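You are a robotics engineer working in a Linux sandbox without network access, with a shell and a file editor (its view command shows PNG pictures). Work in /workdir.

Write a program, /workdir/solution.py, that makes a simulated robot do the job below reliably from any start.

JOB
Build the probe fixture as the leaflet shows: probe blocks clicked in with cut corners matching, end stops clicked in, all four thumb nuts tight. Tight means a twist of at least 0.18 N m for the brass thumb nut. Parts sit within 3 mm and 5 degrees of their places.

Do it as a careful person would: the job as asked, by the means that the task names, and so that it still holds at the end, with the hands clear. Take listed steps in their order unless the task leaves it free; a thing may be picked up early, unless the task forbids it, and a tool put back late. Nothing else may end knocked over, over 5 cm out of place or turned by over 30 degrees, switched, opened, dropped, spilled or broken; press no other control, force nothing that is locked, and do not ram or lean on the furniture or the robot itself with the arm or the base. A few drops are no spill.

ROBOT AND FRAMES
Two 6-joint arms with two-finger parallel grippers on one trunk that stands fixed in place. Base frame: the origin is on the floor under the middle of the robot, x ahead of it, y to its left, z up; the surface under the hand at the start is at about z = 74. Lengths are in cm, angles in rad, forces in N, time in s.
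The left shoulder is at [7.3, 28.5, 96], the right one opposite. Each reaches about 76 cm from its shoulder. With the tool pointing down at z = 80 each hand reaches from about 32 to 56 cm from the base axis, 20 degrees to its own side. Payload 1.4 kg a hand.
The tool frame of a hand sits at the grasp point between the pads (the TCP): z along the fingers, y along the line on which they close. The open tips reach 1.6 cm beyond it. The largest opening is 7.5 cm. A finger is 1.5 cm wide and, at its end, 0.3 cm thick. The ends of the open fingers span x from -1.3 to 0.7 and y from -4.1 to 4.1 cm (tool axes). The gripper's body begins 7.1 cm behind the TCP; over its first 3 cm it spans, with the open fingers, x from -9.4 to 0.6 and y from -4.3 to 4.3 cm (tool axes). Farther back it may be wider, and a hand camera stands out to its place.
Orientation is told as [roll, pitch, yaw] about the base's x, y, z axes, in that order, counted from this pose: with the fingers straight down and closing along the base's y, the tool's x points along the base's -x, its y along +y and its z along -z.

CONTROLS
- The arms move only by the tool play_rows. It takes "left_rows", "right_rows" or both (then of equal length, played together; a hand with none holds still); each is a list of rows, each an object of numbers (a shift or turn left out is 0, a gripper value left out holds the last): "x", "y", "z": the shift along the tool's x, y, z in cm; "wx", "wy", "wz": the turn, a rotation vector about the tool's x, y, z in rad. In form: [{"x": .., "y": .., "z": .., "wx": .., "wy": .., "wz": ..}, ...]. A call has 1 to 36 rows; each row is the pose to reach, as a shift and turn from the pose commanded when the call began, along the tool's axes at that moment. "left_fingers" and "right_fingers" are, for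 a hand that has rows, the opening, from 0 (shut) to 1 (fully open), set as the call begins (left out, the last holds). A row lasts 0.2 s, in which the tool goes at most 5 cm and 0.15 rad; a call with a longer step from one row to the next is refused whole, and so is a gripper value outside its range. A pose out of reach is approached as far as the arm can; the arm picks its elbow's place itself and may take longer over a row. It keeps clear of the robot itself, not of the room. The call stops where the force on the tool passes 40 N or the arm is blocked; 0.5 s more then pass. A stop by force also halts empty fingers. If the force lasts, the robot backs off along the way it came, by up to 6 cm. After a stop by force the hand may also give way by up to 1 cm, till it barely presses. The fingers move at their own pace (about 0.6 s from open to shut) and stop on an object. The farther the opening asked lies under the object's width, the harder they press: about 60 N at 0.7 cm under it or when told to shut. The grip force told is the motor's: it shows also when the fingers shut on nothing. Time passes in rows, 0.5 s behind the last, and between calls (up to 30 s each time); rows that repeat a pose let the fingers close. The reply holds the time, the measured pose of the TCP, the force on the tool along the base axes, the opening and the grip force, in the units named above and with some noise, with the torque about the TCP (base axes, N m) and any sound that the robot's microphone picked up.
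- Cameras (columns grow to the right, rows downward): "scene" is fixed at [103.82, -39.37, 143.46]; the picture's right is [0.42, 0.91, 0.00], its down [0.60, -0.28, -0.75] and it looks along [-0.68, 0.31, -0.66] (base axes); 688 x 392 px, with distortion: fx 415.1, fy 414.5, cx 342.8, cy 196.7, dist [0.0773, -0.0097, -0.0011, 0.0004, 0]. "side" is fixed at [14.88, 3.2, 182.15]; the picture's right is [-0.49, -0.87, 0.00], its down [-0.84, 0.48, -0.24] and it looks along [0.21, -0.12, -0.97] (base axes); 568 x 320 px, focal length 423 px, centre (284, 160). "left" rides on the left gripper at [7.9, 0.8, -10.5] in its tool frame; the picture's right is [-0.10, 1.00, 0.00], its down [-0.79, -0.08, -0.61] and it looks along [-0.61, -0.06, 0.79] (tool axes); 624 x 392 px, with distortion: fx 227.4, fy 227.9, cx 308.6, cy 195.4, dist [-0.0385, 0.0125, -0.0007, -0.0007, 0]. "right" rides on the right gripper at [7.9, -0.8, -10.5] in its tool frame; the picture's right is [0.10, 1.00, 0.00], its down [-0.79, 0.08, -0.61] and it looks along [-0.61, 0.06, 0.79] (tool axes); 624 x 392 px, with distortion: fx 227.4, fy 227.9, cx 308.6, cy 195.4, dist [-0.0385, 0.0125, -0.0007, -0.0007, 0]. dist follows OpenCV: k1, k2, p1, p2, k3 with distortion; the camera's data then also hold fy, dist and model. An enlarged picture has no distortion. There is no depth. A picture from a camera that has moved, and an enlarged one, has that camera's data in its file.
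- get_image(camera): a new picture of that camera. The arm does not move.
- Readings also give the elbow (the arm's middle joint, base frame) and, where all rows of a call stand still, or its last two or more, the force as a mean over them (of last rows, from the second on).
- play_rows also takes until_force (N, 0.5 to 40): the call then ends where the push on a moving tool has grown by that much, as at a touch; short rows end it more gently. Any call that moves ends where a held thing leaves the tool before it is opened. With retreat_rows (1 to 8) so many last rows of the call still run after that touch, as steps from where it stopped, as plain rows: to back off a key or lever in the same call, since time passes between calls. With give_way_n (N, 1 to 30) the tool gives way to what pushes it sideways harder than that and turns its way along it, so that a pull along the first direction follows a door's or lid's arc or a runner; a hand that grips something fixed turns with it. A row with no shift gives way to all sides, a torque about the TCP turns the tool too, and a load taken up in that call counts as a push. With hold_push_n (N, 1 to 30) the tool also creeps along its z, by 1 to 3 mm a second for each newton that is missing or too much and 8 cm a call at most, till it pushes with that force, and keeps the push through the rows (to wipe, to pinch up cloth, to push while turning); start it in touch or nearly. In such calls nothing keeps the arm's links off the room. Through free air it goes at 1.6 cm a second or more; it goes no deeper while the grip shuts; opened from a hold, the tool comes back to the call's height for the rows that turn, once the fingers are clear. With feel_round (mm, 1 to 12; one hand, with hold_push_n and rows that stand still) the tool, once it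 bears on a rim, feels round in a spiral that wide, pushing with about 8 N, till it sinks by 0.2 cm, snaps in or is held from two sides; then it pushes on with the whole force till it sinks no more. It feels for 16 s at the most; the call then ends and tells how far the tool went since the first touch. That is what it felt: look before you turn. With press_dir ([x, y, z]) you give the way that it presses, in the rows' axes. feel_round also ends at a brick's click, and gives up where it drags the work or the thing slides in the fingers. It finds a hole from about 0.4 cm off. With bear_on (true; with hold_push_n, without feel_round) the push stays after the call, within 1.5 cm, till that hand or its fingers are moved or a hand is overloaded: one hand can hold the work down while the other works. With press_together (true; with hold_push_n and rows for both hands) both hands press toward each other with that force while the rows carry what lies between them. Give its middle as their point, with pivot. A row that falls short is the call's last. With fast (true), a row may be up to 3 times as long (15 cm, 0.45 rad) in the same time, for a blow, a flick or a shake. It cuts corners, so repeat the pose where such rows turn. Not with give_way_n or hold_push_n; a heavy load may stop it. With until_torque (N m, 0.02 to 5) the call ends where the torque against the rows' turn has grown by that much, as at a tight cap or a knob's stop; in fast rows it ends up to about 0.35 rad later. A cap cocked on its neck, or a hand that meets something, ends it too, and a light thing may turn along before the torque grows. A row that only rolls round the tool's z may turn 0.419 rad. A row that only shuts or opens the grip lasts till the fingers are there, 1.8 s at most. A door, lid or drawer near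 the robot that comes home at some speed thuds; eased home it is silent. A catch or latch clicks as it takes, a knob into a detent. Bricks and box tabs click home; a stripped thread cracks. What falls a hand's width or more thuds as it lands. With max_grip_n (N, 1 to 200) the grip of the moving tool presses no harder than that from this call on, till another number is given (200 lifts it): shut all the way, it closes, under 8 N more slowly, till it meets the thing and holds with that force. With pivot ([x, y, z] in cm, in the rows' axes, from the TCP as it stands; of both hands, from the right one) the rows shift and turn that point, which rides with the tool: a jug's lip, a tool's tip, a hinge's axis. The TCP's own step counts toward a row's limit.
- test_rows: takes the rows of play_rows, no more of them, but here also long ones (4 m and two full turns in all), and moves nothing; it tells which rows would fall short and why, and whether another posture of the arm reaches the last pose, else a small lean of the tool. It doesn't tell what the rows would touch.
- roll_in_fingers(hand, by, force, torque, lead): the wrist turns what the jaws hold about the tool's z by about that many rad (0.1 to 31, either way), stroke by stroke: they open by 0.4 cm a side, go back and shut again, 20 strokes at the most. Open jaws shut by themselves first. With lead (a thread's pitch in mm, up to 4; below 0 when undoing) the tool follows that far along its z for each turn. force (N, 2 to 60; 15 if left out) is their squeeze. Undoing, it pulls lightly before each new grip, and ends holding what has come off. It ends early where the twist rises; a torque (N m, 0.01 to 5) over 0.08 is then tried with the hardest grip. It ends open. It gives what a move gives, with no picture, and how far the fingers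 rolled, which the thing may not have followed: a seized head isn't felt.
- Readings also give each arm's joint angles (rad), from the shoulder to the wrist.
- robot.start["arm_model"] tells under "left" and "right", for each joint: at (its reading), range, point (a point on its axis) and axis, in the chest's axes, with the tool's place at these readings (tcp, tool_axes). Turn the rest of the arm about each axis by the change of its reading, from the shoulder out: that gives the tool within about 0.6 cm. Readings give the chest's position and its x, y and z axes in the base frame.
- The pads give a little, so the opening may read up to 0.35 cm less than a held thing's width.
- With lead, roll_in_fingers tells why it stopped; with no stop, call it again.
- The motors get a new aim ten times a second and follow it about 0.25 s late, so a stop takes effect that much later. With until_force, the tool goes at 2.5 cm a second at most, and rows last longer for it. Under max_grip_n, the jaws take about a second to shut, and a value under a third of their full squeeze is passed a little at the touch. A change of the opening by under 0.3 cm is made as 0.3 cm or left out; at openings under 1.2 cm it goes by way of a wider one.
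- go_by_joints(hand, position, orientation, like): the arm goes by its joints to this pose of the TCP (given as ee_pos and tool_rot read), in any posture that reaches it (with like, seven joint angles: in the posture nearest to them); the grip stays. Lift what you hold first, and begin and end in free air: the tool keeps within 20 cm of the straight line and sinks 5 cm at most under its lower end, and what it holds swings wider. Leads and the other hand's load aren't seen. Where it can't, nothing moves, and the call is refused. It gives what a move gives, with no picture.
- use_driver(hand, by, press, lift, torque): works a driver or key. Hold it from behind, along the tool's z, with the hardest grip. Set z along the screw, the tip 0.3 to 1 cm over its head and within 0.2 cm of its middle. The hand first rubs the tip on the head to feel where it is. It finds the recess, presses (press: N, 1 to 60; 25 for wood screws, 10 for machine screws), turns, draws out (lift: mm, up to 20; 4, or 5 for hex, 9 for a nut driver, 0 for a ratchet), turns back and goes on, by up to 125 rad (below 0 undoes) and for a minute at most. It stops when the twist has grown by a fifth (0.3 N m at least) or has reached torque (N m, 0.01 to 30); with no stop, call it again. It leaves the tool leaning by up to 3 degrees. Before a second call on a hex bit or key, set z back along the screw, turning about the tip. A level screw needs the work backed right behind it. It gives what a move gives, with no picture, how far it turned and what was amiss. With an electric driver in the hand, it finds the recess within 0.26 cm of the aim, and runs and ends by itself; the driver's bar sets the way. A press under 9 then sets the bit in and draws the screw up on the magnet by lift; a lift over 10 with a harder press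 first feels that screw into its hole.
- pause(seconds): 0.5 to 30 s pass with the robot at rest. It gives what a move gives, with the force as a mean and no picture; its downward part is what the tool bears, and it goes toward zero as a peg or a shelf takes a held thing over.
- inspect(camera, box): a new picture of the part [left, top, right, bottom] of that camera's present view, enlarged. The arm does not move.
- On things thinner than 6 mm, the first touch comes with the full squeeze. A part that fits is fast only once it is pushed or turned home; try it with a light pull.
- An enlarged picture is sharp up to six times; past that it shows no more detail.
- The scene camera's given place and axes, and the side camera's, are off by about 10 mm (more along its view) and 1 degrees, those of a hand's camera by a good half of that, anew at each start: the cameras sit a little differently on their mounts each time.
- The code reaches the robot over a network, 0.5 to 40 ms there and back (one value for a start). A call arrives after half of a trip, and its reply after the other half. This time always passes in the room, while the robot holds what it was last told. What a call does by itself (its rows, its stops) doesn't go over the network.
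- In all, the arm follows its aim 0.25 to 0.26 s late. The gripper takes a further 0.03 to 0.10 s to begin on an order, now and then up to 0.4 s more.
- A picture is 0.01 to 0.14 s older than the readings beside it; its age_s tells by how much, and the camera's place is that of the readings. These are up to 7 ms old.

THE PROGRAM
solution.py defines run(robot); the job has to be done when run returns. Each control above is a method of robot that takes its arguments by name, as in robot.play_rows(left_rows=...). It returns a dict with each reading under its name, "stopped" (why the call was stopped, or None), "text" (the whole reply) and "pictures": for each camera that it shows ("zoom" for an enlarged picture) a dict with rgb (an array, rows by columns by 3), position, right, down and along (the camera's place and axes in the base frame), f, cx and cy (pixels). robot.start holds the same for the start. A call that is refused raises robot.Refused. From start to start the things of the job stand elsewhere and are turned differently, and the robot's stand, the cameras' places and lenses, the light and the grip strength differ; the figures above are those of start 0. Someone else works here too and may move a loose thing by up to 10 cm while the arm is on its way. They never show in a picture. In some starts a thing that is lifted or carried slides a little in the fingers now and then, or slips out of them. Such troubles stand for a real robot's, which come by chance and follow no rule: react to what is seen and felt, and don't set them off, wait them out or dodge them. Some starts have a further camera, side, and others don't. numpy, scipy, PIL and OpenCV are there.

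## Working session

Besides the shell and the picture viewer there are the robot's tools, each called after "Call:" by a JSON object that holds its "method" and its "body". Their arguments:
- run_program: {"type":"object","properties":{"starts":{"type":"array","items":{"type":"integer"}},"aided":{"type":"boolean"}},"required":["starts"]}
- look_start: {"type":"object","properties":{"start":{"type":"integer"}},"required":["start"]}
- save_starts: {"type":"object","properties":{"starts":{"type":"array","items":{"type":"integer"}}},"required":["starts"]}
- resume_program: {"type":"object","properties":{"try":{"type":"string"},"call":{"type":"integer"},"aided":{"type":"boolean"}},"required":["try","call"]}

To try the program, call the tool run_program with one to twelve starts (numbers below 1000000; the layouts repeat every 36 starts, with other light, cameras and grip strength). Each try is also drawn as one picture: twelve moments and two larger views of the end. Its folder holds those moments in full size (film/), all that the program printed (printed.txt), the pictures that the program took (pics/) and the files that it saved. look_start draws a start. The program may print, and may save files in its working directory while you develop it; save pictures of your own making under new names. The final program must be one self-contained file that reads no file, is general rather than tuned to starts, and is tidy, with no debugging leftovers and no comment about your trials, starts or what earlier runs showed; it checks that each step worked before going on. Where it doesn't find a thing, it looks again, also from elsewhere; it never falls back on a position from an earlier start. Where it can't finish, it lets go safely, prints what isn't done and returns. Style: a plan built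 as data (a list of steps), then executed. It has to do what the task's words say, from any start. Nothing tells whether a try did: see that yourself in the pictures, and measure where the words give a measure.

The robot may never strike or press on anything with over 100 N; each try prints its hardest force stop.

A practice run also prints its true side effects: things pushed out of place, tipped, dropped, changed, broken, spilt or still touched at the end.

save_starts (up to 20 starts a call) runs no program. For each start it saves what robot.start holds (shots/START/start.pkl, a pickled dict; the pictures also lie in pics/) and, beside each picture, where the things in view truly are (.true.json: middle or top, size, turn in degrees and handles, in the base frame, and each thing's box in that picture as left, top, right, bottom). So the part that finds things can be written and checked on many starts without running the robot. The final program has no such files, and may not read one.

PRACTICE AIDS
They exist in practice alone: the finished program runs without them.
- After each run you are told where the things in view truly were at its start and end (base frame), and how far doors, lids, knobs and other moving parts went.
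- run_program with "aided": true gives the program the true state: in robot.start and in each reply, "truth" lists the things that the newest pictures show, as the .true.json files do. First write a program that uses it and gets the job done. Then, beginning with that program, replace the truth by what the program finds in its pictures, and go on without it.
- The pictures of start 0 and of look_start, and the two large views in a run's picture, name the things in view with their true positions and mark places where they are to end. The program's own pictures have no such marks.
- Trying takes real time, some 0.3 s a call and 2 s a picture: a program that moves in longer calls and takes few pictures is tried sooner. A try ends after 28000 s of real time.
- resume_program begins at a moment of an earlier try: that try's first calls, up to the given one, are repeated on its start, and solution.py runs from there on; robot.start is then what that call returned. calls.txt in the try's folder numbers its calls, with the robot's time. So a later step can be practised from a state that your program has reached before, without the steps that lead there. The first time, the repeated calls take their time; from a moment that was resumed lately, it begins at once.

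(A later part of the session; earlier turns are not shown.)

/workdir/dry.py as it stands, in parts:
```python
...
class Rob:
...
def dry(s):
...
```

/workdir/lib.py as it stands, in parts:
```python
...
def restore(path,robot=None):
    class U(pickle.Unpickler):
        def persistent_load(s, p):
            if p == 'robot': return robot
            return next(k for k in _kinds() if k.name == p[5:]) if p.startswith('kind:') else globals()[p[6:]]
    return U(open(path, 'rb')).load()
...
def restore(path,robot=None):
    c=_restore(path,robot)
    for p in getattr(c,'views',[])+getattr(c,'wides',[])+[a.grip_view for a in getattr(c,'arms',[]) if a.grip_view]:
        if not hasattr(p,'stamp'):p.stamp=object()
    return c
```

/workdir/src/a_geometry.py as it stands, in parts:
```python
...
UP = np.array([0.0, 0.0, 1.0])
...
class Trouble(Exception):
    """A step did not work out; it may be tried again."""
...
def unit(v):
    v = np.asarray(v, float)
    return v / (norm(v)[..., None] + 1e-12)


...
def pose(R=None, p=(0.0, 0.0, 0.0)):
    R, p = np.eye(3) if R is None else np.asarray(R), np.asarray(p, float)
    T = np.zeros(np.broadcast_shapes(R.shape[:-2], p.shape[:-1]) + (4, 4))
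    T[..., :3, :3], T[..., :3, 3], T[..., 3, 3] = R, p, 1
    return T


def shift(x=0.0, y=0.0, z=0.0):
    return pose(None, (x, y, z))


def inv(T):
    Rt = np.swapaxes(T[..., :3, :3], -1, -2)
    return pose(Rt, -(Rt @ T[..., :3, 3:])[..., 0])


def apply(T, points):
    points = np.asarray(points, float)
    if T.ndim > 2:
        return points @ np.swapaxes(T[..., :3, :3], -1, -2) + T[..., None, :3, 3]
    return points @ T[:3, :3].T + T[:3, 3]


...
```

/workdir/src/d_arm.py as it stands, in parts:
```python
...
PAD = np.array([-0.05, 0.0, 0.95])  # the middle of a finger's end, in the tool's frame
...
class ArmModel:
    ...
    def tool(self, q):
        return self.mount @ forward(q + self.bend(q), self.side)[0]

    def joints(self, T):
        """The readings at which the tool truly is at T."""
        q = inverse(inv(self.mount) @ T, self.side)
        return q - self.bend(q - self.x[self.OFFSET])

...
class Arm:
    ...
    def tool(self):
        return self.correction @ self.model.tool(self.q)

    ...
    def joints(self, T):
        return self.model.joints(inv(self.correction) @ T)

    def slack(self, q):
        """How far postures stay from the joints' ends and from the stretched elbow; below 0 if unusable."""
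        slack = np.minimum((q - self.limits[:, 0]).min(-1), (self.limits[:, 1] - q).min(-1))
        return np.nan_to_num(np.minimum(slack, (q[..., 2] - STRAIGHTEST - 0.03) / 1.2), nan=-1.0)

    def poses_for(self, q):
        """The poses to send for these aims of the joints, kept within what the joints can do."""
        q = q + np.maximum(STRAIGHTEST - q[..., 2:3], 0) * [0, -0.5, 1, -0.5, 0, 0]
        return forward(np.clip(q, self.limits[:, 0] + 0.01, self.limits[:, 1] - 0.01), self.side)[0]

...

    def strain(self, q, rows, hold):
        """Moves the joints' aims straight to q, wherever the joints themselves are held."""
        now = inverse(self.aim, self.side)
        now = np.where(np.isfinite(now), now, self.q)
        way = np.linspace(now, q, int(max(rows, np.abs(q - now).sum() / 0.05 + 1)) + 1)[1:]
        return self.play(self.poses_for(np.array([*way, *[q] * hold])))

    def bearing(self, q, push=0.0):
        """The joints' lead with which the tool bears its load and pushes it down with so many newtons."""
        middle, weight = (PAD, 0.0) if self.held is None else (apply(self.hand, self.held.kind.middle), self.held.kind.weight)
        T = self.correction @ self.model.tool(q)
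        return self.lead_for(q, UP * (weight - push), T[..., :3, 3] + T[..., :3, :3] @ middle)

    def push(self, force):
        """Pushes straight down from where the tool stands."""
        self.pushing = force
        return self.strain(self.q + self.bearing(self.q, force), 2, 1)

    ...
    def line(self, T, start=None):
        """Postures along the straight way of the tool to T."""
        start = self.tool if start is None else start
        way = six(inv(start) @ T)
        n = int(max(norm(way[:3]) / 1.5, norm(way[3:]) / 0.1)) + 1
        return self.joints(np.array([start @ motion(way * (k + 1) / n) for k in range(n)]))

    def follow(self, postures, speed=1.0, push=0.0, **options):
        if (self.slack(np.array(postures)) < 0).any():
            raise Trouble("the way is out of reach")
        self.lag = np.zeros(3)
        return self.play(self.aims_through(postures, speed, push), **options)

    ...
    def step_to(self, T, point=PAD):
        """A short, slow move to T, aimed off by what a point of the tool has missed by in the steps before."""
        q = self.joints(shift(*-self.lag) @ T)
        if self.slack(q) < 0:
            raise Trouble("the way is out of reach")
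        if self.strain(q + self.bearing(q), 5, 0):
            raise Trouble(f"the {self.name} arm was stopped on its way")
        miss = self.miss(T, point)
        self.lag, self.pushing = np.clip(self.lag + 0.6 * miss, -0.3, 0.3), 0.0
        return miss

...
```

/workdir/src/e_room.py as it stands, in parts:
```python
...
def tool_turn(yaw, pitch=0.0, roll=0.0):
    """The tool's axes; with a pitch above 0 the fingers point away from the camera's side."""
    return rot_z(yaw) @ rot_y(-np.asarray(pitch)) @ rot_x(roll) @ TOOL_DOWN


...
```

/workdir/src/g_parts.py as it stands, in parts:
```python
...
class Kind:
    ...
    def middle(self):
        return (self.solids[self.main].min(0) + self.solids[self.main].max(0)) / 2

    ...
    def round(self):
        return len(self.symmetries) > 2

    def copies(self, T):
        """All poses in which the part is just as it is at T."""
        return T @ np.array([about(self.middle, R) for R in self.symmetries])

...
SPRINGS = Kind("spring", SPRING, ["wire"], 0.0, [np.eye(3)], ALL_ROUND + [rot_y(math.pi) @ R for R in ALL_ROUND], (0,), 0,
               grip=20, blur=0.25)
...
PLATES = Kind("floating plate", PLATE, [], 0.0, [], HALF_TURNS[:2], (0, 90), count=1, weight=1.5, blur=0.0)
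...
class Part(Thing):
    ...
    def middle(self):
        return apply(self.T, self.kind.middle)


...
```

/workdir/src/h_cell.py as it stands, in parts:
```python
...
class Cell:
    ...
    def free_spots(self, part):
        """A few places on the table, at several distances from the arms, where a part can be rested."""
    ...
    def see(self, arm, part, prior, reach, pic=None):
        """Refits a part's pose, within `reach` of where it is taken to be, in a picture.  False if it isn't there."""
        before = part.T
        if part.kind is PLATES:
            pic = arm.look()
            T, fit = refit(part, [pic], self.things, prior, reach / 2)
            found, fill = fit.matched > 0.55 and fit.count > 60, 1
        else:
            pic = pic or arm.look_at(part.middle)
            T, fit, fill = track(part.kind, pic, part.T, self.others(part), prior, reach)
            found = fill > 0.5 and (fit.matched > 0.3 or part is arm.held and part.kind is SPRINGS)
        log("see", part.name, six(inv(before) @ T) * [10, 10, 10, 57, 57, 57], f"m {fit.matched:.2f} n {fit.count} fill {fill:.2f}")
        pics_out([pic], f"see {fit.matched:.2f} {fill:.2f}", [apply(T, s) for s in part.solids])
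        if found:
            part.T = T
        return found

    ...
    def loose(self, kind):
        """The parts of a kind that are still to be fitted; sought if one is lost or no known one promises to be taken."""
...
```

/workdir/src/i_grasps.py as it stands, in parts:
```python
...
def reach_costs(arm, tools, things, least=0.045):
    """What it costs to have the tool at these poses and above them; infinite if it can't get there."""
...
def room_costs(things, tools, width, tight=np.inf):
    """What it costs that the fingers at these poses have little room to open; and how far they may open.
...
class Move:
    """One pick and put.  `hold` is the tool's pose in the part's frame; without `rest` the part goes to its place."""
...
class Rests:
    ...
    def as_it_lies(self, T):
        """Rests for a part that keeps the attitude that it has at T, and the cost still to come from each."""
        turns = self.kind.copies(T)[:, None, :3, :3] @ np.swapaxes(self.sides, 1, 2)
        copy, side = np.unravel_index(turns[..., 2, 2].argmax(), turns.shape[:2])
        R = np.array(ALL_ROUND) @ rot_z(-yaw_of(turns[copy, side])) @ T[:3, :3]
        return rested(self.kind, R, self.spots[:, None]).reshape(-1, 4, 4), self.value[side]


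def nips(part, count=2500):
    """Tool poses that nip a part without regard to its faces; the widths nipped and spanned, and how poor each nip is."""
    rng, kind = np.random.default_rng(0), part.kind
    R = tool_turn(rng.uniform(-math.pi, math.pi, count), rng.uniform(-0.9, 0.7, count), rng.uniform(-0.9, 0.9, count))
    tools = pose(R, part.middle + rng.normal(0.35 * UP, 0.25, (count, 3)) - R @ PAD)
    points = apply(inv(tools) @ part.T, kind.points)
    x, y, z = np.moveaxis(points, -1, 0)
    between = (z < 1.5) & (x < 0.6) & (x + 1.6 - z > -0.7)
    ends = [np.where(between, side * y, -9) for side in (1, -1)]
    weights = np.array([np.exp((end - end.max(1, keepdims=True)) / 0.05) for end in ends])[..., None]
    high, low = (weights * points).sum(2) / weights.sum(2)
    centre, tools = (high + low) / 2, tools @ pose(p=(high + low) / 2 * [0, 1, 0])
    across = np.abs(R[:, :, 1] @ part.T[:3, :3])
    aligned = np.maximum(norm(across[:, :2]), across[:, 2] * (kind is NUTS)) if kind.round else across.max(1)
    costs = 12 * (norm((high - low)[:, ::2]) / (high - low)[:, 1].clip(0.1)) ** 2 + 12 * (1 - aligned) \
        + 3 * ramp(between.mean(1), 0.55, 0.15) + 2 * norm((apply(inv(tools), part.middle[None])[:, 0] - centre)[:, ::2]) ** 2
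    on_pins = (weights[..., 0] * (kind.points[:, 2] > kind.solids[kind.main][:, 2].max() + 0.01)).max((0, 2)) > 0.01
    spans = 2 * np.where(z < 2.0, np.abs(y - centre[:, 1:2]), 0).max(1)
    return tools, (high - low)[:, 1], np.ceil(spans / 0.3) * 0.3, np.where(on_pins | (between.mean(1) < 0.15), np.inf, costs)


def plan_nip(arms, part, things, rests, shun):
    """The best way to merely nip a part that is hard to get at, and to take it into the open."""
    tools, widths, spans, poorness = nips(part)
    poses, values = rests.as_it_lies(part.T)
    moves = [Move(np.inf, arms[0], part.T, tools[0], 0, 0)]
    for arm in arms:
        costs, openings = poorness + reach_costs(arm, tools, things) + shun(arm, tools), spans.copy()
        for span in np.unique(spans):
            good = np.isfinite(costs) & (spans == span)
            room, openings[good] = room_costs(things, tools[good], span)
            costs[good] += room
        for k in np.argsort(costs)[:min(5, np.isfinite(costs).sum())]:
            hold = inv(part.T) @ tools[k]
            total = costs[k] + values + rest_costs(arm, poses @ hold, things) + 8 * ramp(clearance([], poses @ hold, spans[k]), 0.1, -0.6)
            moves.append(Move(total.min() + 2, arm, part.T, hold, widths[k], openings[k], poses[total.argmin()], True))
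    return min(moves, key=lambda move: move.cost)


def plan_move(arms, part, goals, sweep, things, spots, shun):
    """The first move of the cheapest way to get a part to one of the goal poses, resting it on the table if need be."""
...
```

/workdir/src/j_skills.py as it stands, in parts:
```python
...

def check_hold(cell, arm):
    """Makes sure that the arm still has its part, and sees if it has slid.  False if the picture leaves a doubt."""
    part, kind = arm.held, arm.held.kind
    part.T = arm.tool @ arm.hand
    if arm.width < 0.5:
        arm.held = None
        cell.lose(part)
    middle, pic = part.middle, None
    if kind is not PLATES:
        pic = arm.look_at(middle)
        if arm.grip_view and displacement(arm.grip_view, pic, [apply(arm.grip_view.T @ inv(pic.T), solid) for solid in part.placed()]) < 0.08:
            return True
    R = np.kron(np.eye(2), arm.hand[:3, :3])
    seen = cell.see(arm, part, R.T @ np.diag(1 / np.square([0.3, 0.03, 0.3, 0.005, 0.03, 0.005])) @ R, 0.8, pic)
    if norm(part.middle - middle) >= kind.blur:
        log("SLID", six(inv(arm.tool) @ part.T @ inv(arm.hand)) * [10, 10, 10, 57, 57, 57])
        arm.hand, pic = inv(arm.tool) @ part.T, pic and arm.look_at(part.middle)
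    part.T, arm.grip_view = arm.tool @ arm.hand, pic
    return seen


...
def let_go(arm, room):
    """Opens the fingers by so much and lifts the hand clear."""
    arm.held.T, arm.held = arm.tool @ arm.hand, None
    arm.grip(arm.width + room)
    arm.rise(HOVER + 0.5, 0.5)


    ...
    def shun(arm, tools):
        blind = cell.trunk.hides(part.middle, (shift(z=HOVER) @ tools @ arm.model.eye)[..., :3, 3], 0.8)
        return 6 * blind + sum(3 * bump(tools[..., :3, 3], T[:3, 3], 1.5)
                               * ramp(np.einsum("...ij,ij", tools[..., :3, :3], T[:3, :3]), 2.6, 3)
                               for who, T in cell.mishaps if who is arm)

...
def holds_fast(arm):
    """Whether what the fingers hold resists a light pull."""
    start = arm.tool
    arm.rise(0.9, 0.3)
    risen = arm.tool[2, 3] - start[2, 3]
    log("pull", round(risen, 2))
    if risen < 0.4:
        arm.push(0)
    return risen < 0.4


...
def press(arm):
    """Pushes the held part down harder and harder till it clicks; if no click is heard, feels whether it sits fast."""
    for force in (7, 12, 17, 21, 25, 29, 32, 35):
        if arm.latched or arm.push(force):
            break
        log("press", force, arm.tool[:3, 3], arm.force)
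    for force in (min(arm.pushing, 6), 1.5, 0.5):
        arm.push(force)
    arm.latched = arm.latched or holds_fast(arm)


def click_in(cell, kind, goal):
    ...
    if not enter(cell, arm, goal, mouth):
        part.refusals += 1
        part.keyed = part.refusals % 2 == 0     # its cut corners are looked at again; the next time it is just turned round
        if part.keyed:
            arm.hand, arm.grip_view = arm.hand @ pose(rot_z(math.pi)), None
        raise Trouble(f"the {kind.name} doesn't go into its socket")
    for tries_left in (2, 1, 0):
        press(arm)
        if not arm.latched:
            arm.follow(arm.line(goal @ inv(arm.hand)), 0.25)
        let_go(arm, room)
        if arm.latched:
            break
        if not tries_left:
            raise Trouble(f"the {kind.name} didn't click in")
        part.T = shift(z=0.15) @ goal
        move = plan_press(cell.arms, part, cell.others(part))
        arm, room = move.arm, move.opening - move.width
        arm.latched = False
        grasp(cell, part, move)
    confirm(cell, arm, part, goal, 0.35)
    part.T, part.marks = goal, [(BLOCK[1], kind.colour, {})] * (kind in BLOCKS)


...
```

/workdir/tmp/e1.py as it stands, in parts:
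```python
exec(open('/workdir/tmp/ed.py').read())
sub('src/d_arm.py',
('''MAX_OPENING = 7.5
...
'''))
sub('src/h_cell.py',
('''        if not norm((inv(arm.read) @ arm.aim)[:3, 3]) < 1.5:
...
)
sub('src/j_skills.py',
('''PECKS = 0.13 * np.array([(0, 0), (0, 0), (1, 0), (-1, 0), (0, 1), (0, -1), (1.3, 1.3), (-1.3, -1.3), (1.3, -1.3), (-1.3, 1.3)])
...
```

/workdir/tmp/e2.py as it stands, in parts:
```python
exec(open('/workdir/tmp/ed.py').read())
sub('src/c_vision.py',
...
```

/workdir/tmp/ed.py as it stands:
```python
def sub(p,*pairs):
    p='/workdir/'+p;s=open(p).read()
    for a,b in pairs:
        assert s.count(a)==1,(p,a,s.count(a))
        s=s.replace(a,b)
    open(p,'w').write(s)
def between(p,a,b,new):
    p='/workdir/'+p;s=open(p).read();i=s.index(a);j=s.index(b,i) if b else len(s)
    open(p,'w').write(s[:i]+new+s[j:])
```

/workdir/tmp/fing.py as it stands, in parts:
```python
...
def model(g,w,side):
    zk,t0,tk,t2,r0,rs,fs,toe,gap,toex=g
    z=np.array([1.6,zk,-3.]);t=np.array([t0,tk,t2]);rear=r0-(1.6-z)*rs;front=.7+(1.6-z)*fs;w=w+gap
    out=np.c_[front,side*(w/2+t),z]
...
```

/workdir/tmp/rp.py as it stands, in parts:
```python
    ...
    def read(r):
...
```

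View /workdir/tmp/a.png

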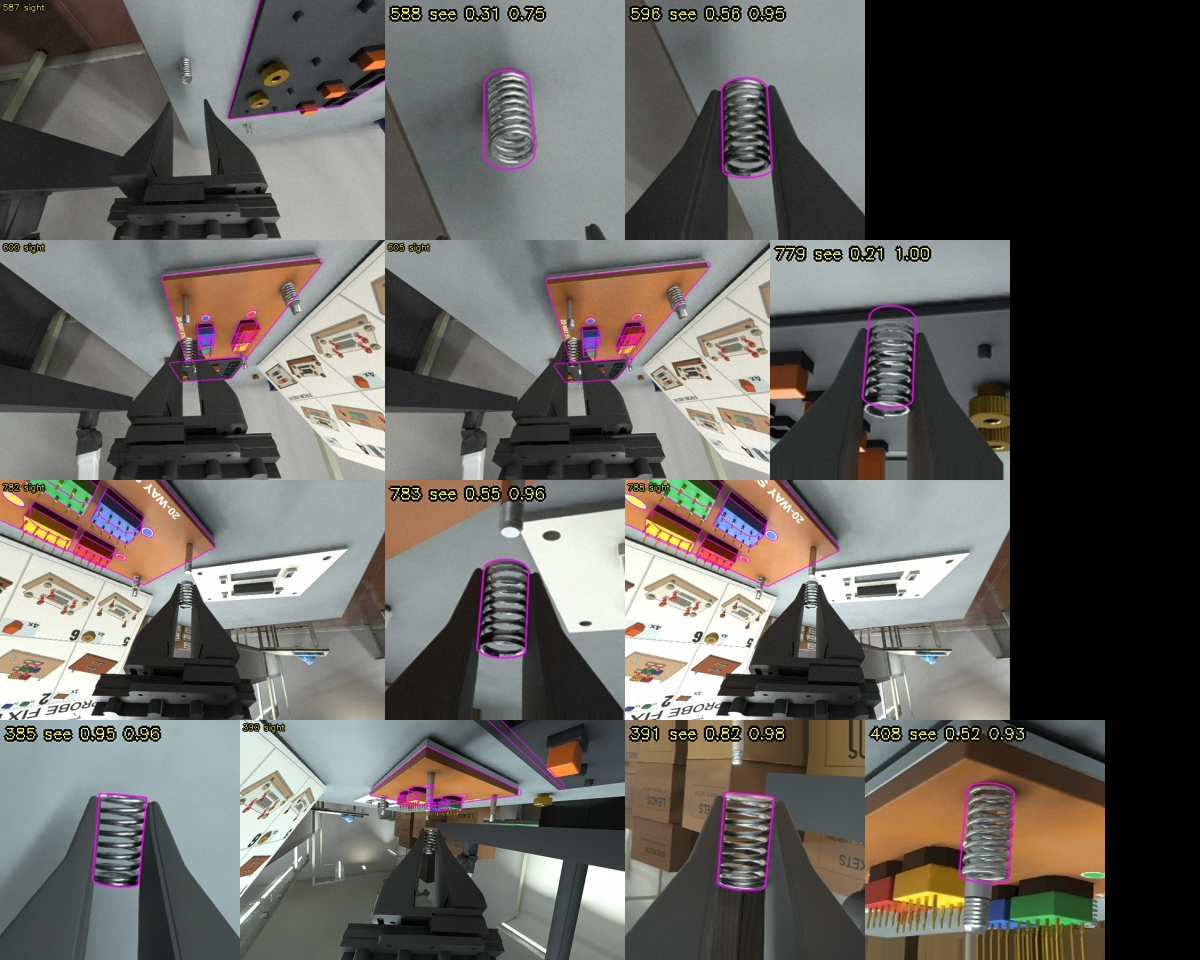

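```bash
cd /workdir && export OMP_NUM_THREADS=1 && grep -n "\.force\b" src/*.py | cut -c1-120; cat > tmp/e.py <<'E'
exec(open('/workdir/tmp/ed.py').read())
sub('src/j_skills.py',
('''def check_hold(cell, arm):''','''def slide_prior(arm):
    """Information on a held part's pose, in its own axes.

    Its distance from the camera hardly shows, so a small part may only slide across the line of sight and downward.
    """
    across, down = unit(np.cross(apply(arm.hand, arm.held.kind.middle) - arm.model.eye[:3, 3], [0, 1, 0])), arm.tool[2, :3] * [1, 0, 1]
    ways = np.eye(3)[::2] if arm.held.kind is PLATES else unit(across + 3 * (across @ down) * down)[None]
    spread, R = np.diag(np.square([0.03, 0.03, 0.03, 0.005, 0.03, 0.005])), np.kron(np.eye(2), arm.hand[:3, :3])
    spread[:3, :3] += 0.3 ** 2 * ways.T @ ways
    return R.T @ np.linalg.inv(spread) @ R


def check_hold(cell, arm):'''),
('''    R = np.kron(np.eye(2), arm.hand[:3, :3])
    seen = cell.see(arm, part, R.T @ np.diag(1 / np.square([0.3, 0.03, 0.3, 0.005, 0.03, 0.005])) @ R, 0.8, pic)
''','''    seen = cell.see(arm, part, slide_prior(arm), 0.8, pic)
'''),
('''    if risen < 0.4:
        arm.push(0)
    return risen < 0.4
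''','''    if risen < 0.3:
        arm.push(0)
    return risen < 0.3
'''),
('''    """Pushes the held part down harder and harder till it clicks; if no click is heard, feels whether it sits fast."""''',
 '''    """Pushes the held part down harder and harder till it clicks; if the full push brings no click, feels whether it sits fast."""'''),
('''    for force in (min(arm.pushing, 6), 1.5, 0.5):
        arm.push(force)
    arm.latched = arm.latched or holds_fast(arm)
''','''    hardest = arm.pushing
    for force in (min(hardest, 6), 1.5, 0.5):
        arm.push(force)
    arm.latched = arm.latched or hardest > 30 and holds_fast(arm)
'''),
('''        if not arm.latched:
            arm.follow(arm.line(goal @ inv(arm.hand)), 0.25)
        let_go(arm, room)
        if arm.latched:
            break
        if not tries_left:
            raise Trouble(f"the {kind.name} didn't click in")
''','''        if not arm.latched and not tries_left:
            raise Trouble(f"the {kind.name} didn't click in")
        if not arm.latched:
            arm.follow(arm.line(goal @ inv(arm.hand)), 0.25)
        let_go(arm, room)
        if arm.latched:
            break
'''))
sub('src/h_cell.py',
('''            found = fill > 0.5 and (fit.matched > 0.3 or part is arm.held and part.kind is SPRINGS)
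''','''            needed = (0.4, 0.2 * (part.kind is not SPRINGS)) if part is arm.held else (0.5, 0.2 if part.kind is SPRINGS else 0.3)
            found = fill > needed[0] and fit.matched >= needed[1]
'''))
sub('src/d_arm.py',
('''    def strain(self, q, rows, hold):''','''    def strain(self, q, rows):'''),
("self.poses_for(np.array([*way, *[q] * hold]))","self.poses_for(way)"),
("self.bearing(self.q, force), 2, 1)","self.bearing(self.q, force), 3)"),
("self.bearing(q), 5, 0)","self.bearing(q), 5)"))
between('src/i_grasps.py','def nips(part','    points = apply(inv(tools) @ part.T','''def nips(part, ways):
    """Tool poses that nip a part without regard to its faces; the widths nipped and spanned, and how poor each nip is.

    Each way holds the tool's yaw, pitch and roll, and the pads' offset from the part's middle.
    """
    kind, R = part.kind, tool_turn(*ways.T[:3])
    tools = pose(R, part.middle + ways[:, 3:] - R @ PAD)
''')
between('src/i_grasps.py','    tools, widths, spans, poorness = nips(part)','        for k in np.argsort(costs)[:min(5','''    poses, values = rests.as_it_lies(part.T)
    rng, moves = np.random.default_rng(part.failures), [Move(np.inf, arms[0], part.T, part.T, 0, 0)]
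    for arm in arms:
        ways = np.c_[rng.uniform(-1, 1, (2500, 3)) * [math.pi, 0.95, 0.9], rng.normal(0.35 * UP, 0.25, (2500, 3))]
        for scatter in (0.12, 0.06, 0.03, 0):
            tools, widths, spans, costs = nips(part, ways)
            costs, openings = costs + reach_costs(arm, tools, things) + shun(arm, tools), spans.copy()
            for span in np.unique(spans):
                good = np.isfinite(costs) & (spans == span)
                room, openings[good] = room_costs(things, tools[good], span)
                costs[good] += room
            ways = ways[np.argsort(costs)[:12]]
            ways = np.r_[ways, rng.normal(ways.repeat(30, 0), scatter * np.array([2, 1, 1.5, 1, 1, 1]))]
''')
E
python3 tmp/e.py; sed -n '/^def nips/,/^def plan_move/p' src/i_grasps.py; cat > tmp/u.py <<'E'
exec(open('/workdir/dry.py').read().split("if __name__")[0])
c=restore('/workdir/runs/037_start85/snap_5.pkl',Rob())
for a in c.arms:a.correction=np.eye(4)
goal=shift(5.8,-9.2,3.3)
for p in c.loose(SPRINGS):
    t=time.time();m=plan_move(c.arms,p,SPRINGS.copies(goal)[:24],0,c.things,c.free_spots(p),lambda a,t:0);T=m.start@m.hold
    print(p.middle,m.cost,m.askew,'roll',np.degrees(np.arcsin(T[2,1])).round(),'lean',np.degrees(np.arccos(-T[2,2])).round(),'pad',apply(T,PAD)-p.middle,m.opening,'slack',m.arm.slack(m.arm.joints(T)),time.time()-t)
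E
python3 tmp/u.py
```

```text
src/d_arm.py:203:        self.force = np.array(reply.get(self.name + "_mean force", reply[self.name + "_force"]))
src/j_skills.py:259:        log("press", force, arm.tool[:3, 3], arm.force)
def nips(part, ways):
    """Tool poses that nip a part without regard to its faces; the widths nipped and spanned, and how poor each nip is.

    Each way holds the tool's yaw, pitch and roll, and the pads' offset from the part's middle.
    """
    kind, R = part.kind, tool_turn(*ways.T[:3])
    tools = pose(R, part.middle + ways[:, 3:] - R @ PAD)
    points = apply(inv(tools) @ part.T, kind.points)
    x, y, z = np.moveaxis(points, -1, 0)
    between = (z < 1.5) & (x < 0.6) & (x + 1.6 - z > -0.7)
    ends = [np.where(between, side * y, -9) for side in (1, -1)]
    weights = np.array([np.exp((end - end.max(1, keepdims=True)) / 0.05) for end in ends])[..., None]
    high, low = (weights * points).sum(2) / weights.sum(2)
    centre, tools = (high + low) / 2, tools @ pose(p=(high + low) / 2 * [0, 1, 0])
    across = np.abs(R[:, :, 1] @ part.T[:3, :3])
    aligned = np.maximum(norm(across[:, :2]), across[:, 2] * (kind is NUTS)) if kind.round else across.max(1)
    costs = 12 * (norm((high - low)[:, ::2]) / (high - low)[:, 1].clip(0.1)) ** 2 + 12 * (1 - aligned) \
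        + 3 * ramp(between.mean(1), 0.55, 0.15) + 2 * norm((apply(inv(tools), part.middle[None])[:, 0] - centre)[:, ::2]) ** 2
    on_pins = (weights[..., 0] * (kind.points[:, 2] > kind.solids[kind.main][:, 2].max() + 0.01)).max((0, 2)) > 0.01
    spans = 2 * np.where(z < 2.0, np.abs(y - centre[:, 1:2]), 0).max(1)
    return tools, (high - low)[:, 1], np.ceil(spans / 0.3) * 0.3, np.where(on_pins | (between.mean(1) < 0.15), np.inf, costs)


def plan_nip(arms, part, things, rests, shun):
    """The best way to merely nip a part that is hard to get at, and to take it into the open."""
    poses, values = rests.as_it_lies(part.T)
    rng, moves = np.random.default_rng(part.failures), [Move(np.inf, arms[0], part.T, part.T, 0, 0)]
    for arm in arms:
        ways = np.c_[rng.uniform(-1, 1, (2500, 3)) * [math.pi, 0.95, 0.9], rng.normal(0.35 * UP, 0.25, (2500, 3))]
        for scatter in (0.12, 0.06, 0.03, 0):
            tools, widths, spans, costs = nips(part, ways)
            costs, openings = costs + reach_costs(arm, tools, things) + shun(arm, tools), spans.copy()
            for span in np.unique(spans):
                good = np.isfinite(costs) & (spans == span)
                room, openings[good] = room_costs(things, tools[good], span)
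                costs[good] += room
            ways = ways[np.argsort(costs)[:12]]
            ways = np.r_[ways, rng.normal(ways.repeat(30, 0), scatter * np.array([2, 1, 1.5, 1, 1, 1]))]
        for k in np.argsort(costs)[:min(5, np.isfinite(costs).sum())]:
            hold = inv(part.T) @ tools[k]
            total = costs[k] + values + rest_costs(arm, poses @ hold, things) + 8 * ramp(clearance([], poses @ hold, spans[k]), 0.1, -0.6)
            moves.append(Move(total.min() + 2, arm, part.T, hold, widths[k], openings[k], poses[total.argmin()], True))
    return min(moves, key=lambda move: move.cost)


def plan_move(arms, part, goals, sweep, things, spots, shun):Traceback (most recent call last):
  File "/workdir/tmp/u.py", line 6, in <module>
    t=time.time();m=plan_move(c.arms,p,SPRINGS.copies(goal)[:24],0,c.things,c.free_spots(p),lambda a,t:0);T=m.start@m.hold
                    ~~~~~~~~~^^^^^^^^^^^^^^^^^^^^^^^^^^^^^^^^^^^^^^^^^^^^^^^^^^^^^^^^^^^^^^^^^^^^^^^^^^^^
  File "/workdir/src/i_grasps.py", line 214, in plan_move
    now = now + holds.costs + np.array([shun(arm, copies[i] @ holds.tools) for arm, i in zip(arms, which)])
          ~~~~~~~~~~~~~~~~~~^~~~~~~~~~~~~~~~~~~~~~~~~~~~~~~~~~~~~~~~~~~~~~~~~~~~~~~~~~~~~~~~~~~~~~~~~~~~~~~
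ValueError: operands could not be broadcast together with shapes (2,48,30) (2,) 
```

```bash
cd /workdir && export OMP_NUM_THREADS=1 && sed -i 's/lambda a,t:0)/lambda a,t:0*t[...,0,0])/' tmp/u.py && python3 tmp/u.py
```

```text
[ 19.5  -27.92   1.3 ] 14.200083247754737 True roll -24.0 lean 49.0 pad [-0.32 -0.16  0.96] 4.2 slack 0.23363350962456064 4.186782121658325
[ 18.39 -34.33   0.7 ] inf False roll 90.0 lean 90.0 pad [ 0.  0. -0.] 0.0 slack -1.0 3.5793344974517822
[ 20.77 -39.69   0.7 ] inf False roll 90.0 lean 90.0 pad [0. 0. 0.] 0.0 slack -1.0 3.4193191528320312
```

```bash
cd /workdir && export OMP_NUM_THREADS=1 && sed -i 's/+ 12 \* (1 - aligned)/+ 30 * (1 - aligned)/' src/i_grasps.py && python3 tmp/u.py | head -1; cat exp/res.py; grep SNAP runs/037_start84/log.txt; grep SNAP runs/037_start77/log.txt | tail -1
```

```text
[ 19.5  -27.92   1.3 ] 15.37892411447252 True roll -10.0 lean 48.0 pad [-0.57 -0.13  1.08] 3.5999999999999996 slack 0.166650104207029 4.050288915634155

def run(robot):
    robot = dev(robot)
    try:
        cell = restore(robot, SNAP)
        if 'prepare' in globals(): prepare(cell)
        for k in range(FROM, len(PLAN)):
            trouble = carry_out(cell, PLAN[k])
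            if trouble: print('gave up', PLAN[k].task, trouble); break
            log('DONE', PLAN[k].task); checkpoint(cell, k + 1)
        withdraw(cell)
    except SystemExit0: pass
    except Exception: print(traceback.format_exc()[-1200:]); log(traceback.format_exc())
[305 410s] SNAP 0 call 305
[357 475s] SNAP 1 call 357
[390 512s] SNAP 2 call 390
[1175 1903s] SNAP 13 call 1175
```

```bash
cd /workdir && ls && wc -l src/*.py && cat build.sh && ls exp && cat exp/res.py && cat exp/dev.py exp/dev2.py exp/att.py exp/full.py
```

```text
__pycache__
build.sh
dry.py
dryall
exp
lg
lib.py
mont.py
old
pics
pv.py
runs
shots
show.py
solution.py
src
start0
tmp
   177 src/a_geometry.py
    66 src/b_shapes.py
   280 src/c_vision.py
   370 src/d_arm.py
   124 src/e_room.py
   171 src/f_board.py
   332 src/g_parts.py
   334 src/h_cell.py
   245 src/i_grasps.py
   425 src/j_skills.py
    84 src/k_plan.py
  2608 total
#!/bin/bash
# build.sh [experiment files...]
cd /workdir; cat src/[a-z]_*.py "$@" > solution.py; python3 -m py_compile solution.py
att.py
calib.py
common.py
dev.py
dev2.py
full.py
geo.py
grip.py
hand.py
k1.py
lab.py
meas.py
meas2.py
p2.py
p3.py
prec.py
res.py
stop.py
surv.py
tail.py
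x1.py
x2.py
x3.py
x4.py
x5.py
x6.py

def run(robot):
    robot = dev(robot)
    try:
        cell = restore(robot, SNAP)
        if 'prepare' in globals(): prepare(cell)
        for k in range(FROM, len(PLAN)):
            trouble = carry_out(cell, PLAN[k])
            if trouble: print('gave up', PLAN[k].task, trouble); break
            log('DONE', PLAN[k].task); checkpoint(cell, k + 1)
        withdraw(cell)
    except SystemExit0: pass
    except Exception: print(traceback.format_exc()[-1200:]); log(traceback.format_exc())


import pickle, time, os, sys, traceback
np.set_printoptions(precision=2, suppress=True, linewidth=200)
_LOG = open('log.txt', 'a', buffering=1)
class Rec:
    """records calls for offline replay"""
    def __init__(s, robot):
        s._r = robot; s.start = robot.start; s.Refused = robot.Refused; s.n = 0; s.t = robot.start.get('t', 0)
        s._f = open('rec.pkl', 'wb'); s._dump(('start', {}, robot.start)); s.npic = 0
    def _dump(s, item):
        name, kw, r = item
        if isinstance(r, dict):
            r = dict(r); r['pictures'] = {k: {**v, 'rgb': cv2.imencode('.png', v['rgb'])[1]} for k, v in (r.get('pictures') or {}).items()}
        pickle.dump((name, kw, r), s._f); s._f.flush()
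    def __getattr__(s, name):
        def call(**kw):
            s.n += 1
            try: r = getattr(s._r, name)(**kw)
            except s.Refused as e:
                s._dump((name, kw, str(e))); raise
            s._dump((name, kw, r)); s.t = r.get('t', s.t)
            return r
        return call
_ROBOT = [None]
def log(*a):
    r = _ROBOT[0]
    print(f'[{r.n} {r.t:.0f}s]' if r else '', *a, file=_LOG)
def dev(robot):
    _ROBOT[0] = robot if 'npic' in vars(robot) else Rec(robot)
    return _ROBOT[0]
def keep(name, obj):
    pickle.dump(obj, open(name + '.pkl', 'wb'))
def packpic(p, **kw):
    return dict(rgb=p.rgb, f=p.f, cx=p.centre[0] + .5, cy=p.centre[1] + .5, T=p.T, **kw)
def _kinds(): return BLOCKS + [SPRINGS, NUTS, STOPS]
def snap(state, tag):
    class P(pickle.Pickler):
        def persistent_id(s, o):
            if isinstance(o, Rec): return 'robot'
            if isinstance(o, Kind): return 'kind:' + o.name
            if isinstance(o, type) and globals().get(o.__name__) is o: return 'class:' + o.__name__
    P(open(f'snap_{tag}.pkl', 'wb')).dump(state)
    log('SNAP', tag, 'call', _ROBOT[0].n)
def restore(robot, path):
    class U(pickle.Unpickler):
        def persistent_load(s, p):
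            if p == 'robot': return robot
            return next(k for k in _kinds() if k.name == p[5:]) if p.startswith('kind:') else globals()[p[6:]]
    return U(open('/workdir/runs/' + path, 'rb')).load()

def _kinds(): return BLOCKS + [SPRINGS, NUTS, STOPS, PLATES]
_NP = [0]
import resource
def pics_out(pics, tag, solids=()):
    if not _ROBOT[0]: return
    for pic in pics:
        im = pic.rgb.copy()
        for so in solids:
            so = so[pic.depth(so) > 1]
            if len(so) > 2: cv2.polylines(im, [cv2.convexHull((np.clip(pic.project(so), -3000, 3000) * 16).astype(np.int32))], True, (255, 0, 255), 1, cv2.LINE_AA, 4)
        t = f'{_ROBOT[0].n} {tag}'
        cv2.putText(im, t, (4, 16), 0, .45, (0, 0, 0), 3); cv2.putText(im, t, (4, 16), 0, .45, (255, 255, 0), 1)
        _NP[0] += 1; cv2.imwrite(f'v{_ROBOT[0].n:04d}_{_NP[0]:04d}.jpg', im[..., ::-1])
def checkpoint(cell, k):
    snap(cell, str(k))
    log('CPU', round(time.process_time()), 'wall', round(time.time() - _T0), 'MB', resource.getrusage(0).ru_maxrss // 1024)
    if k >= STOP_AT: raise SystemExit0()
class SystemExit0(Exception): pass
_T0 = time.time()
STOP_AT = 99
ATTEMPTS = 7

_run0 = run
def run(robot):
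    robot = dev(robot)
    try: _run0(robot)
    except SystemExit0: pass
    except Exception: print(traceback.format_exc()[-1200:]); log(traceback.format_exc())
```

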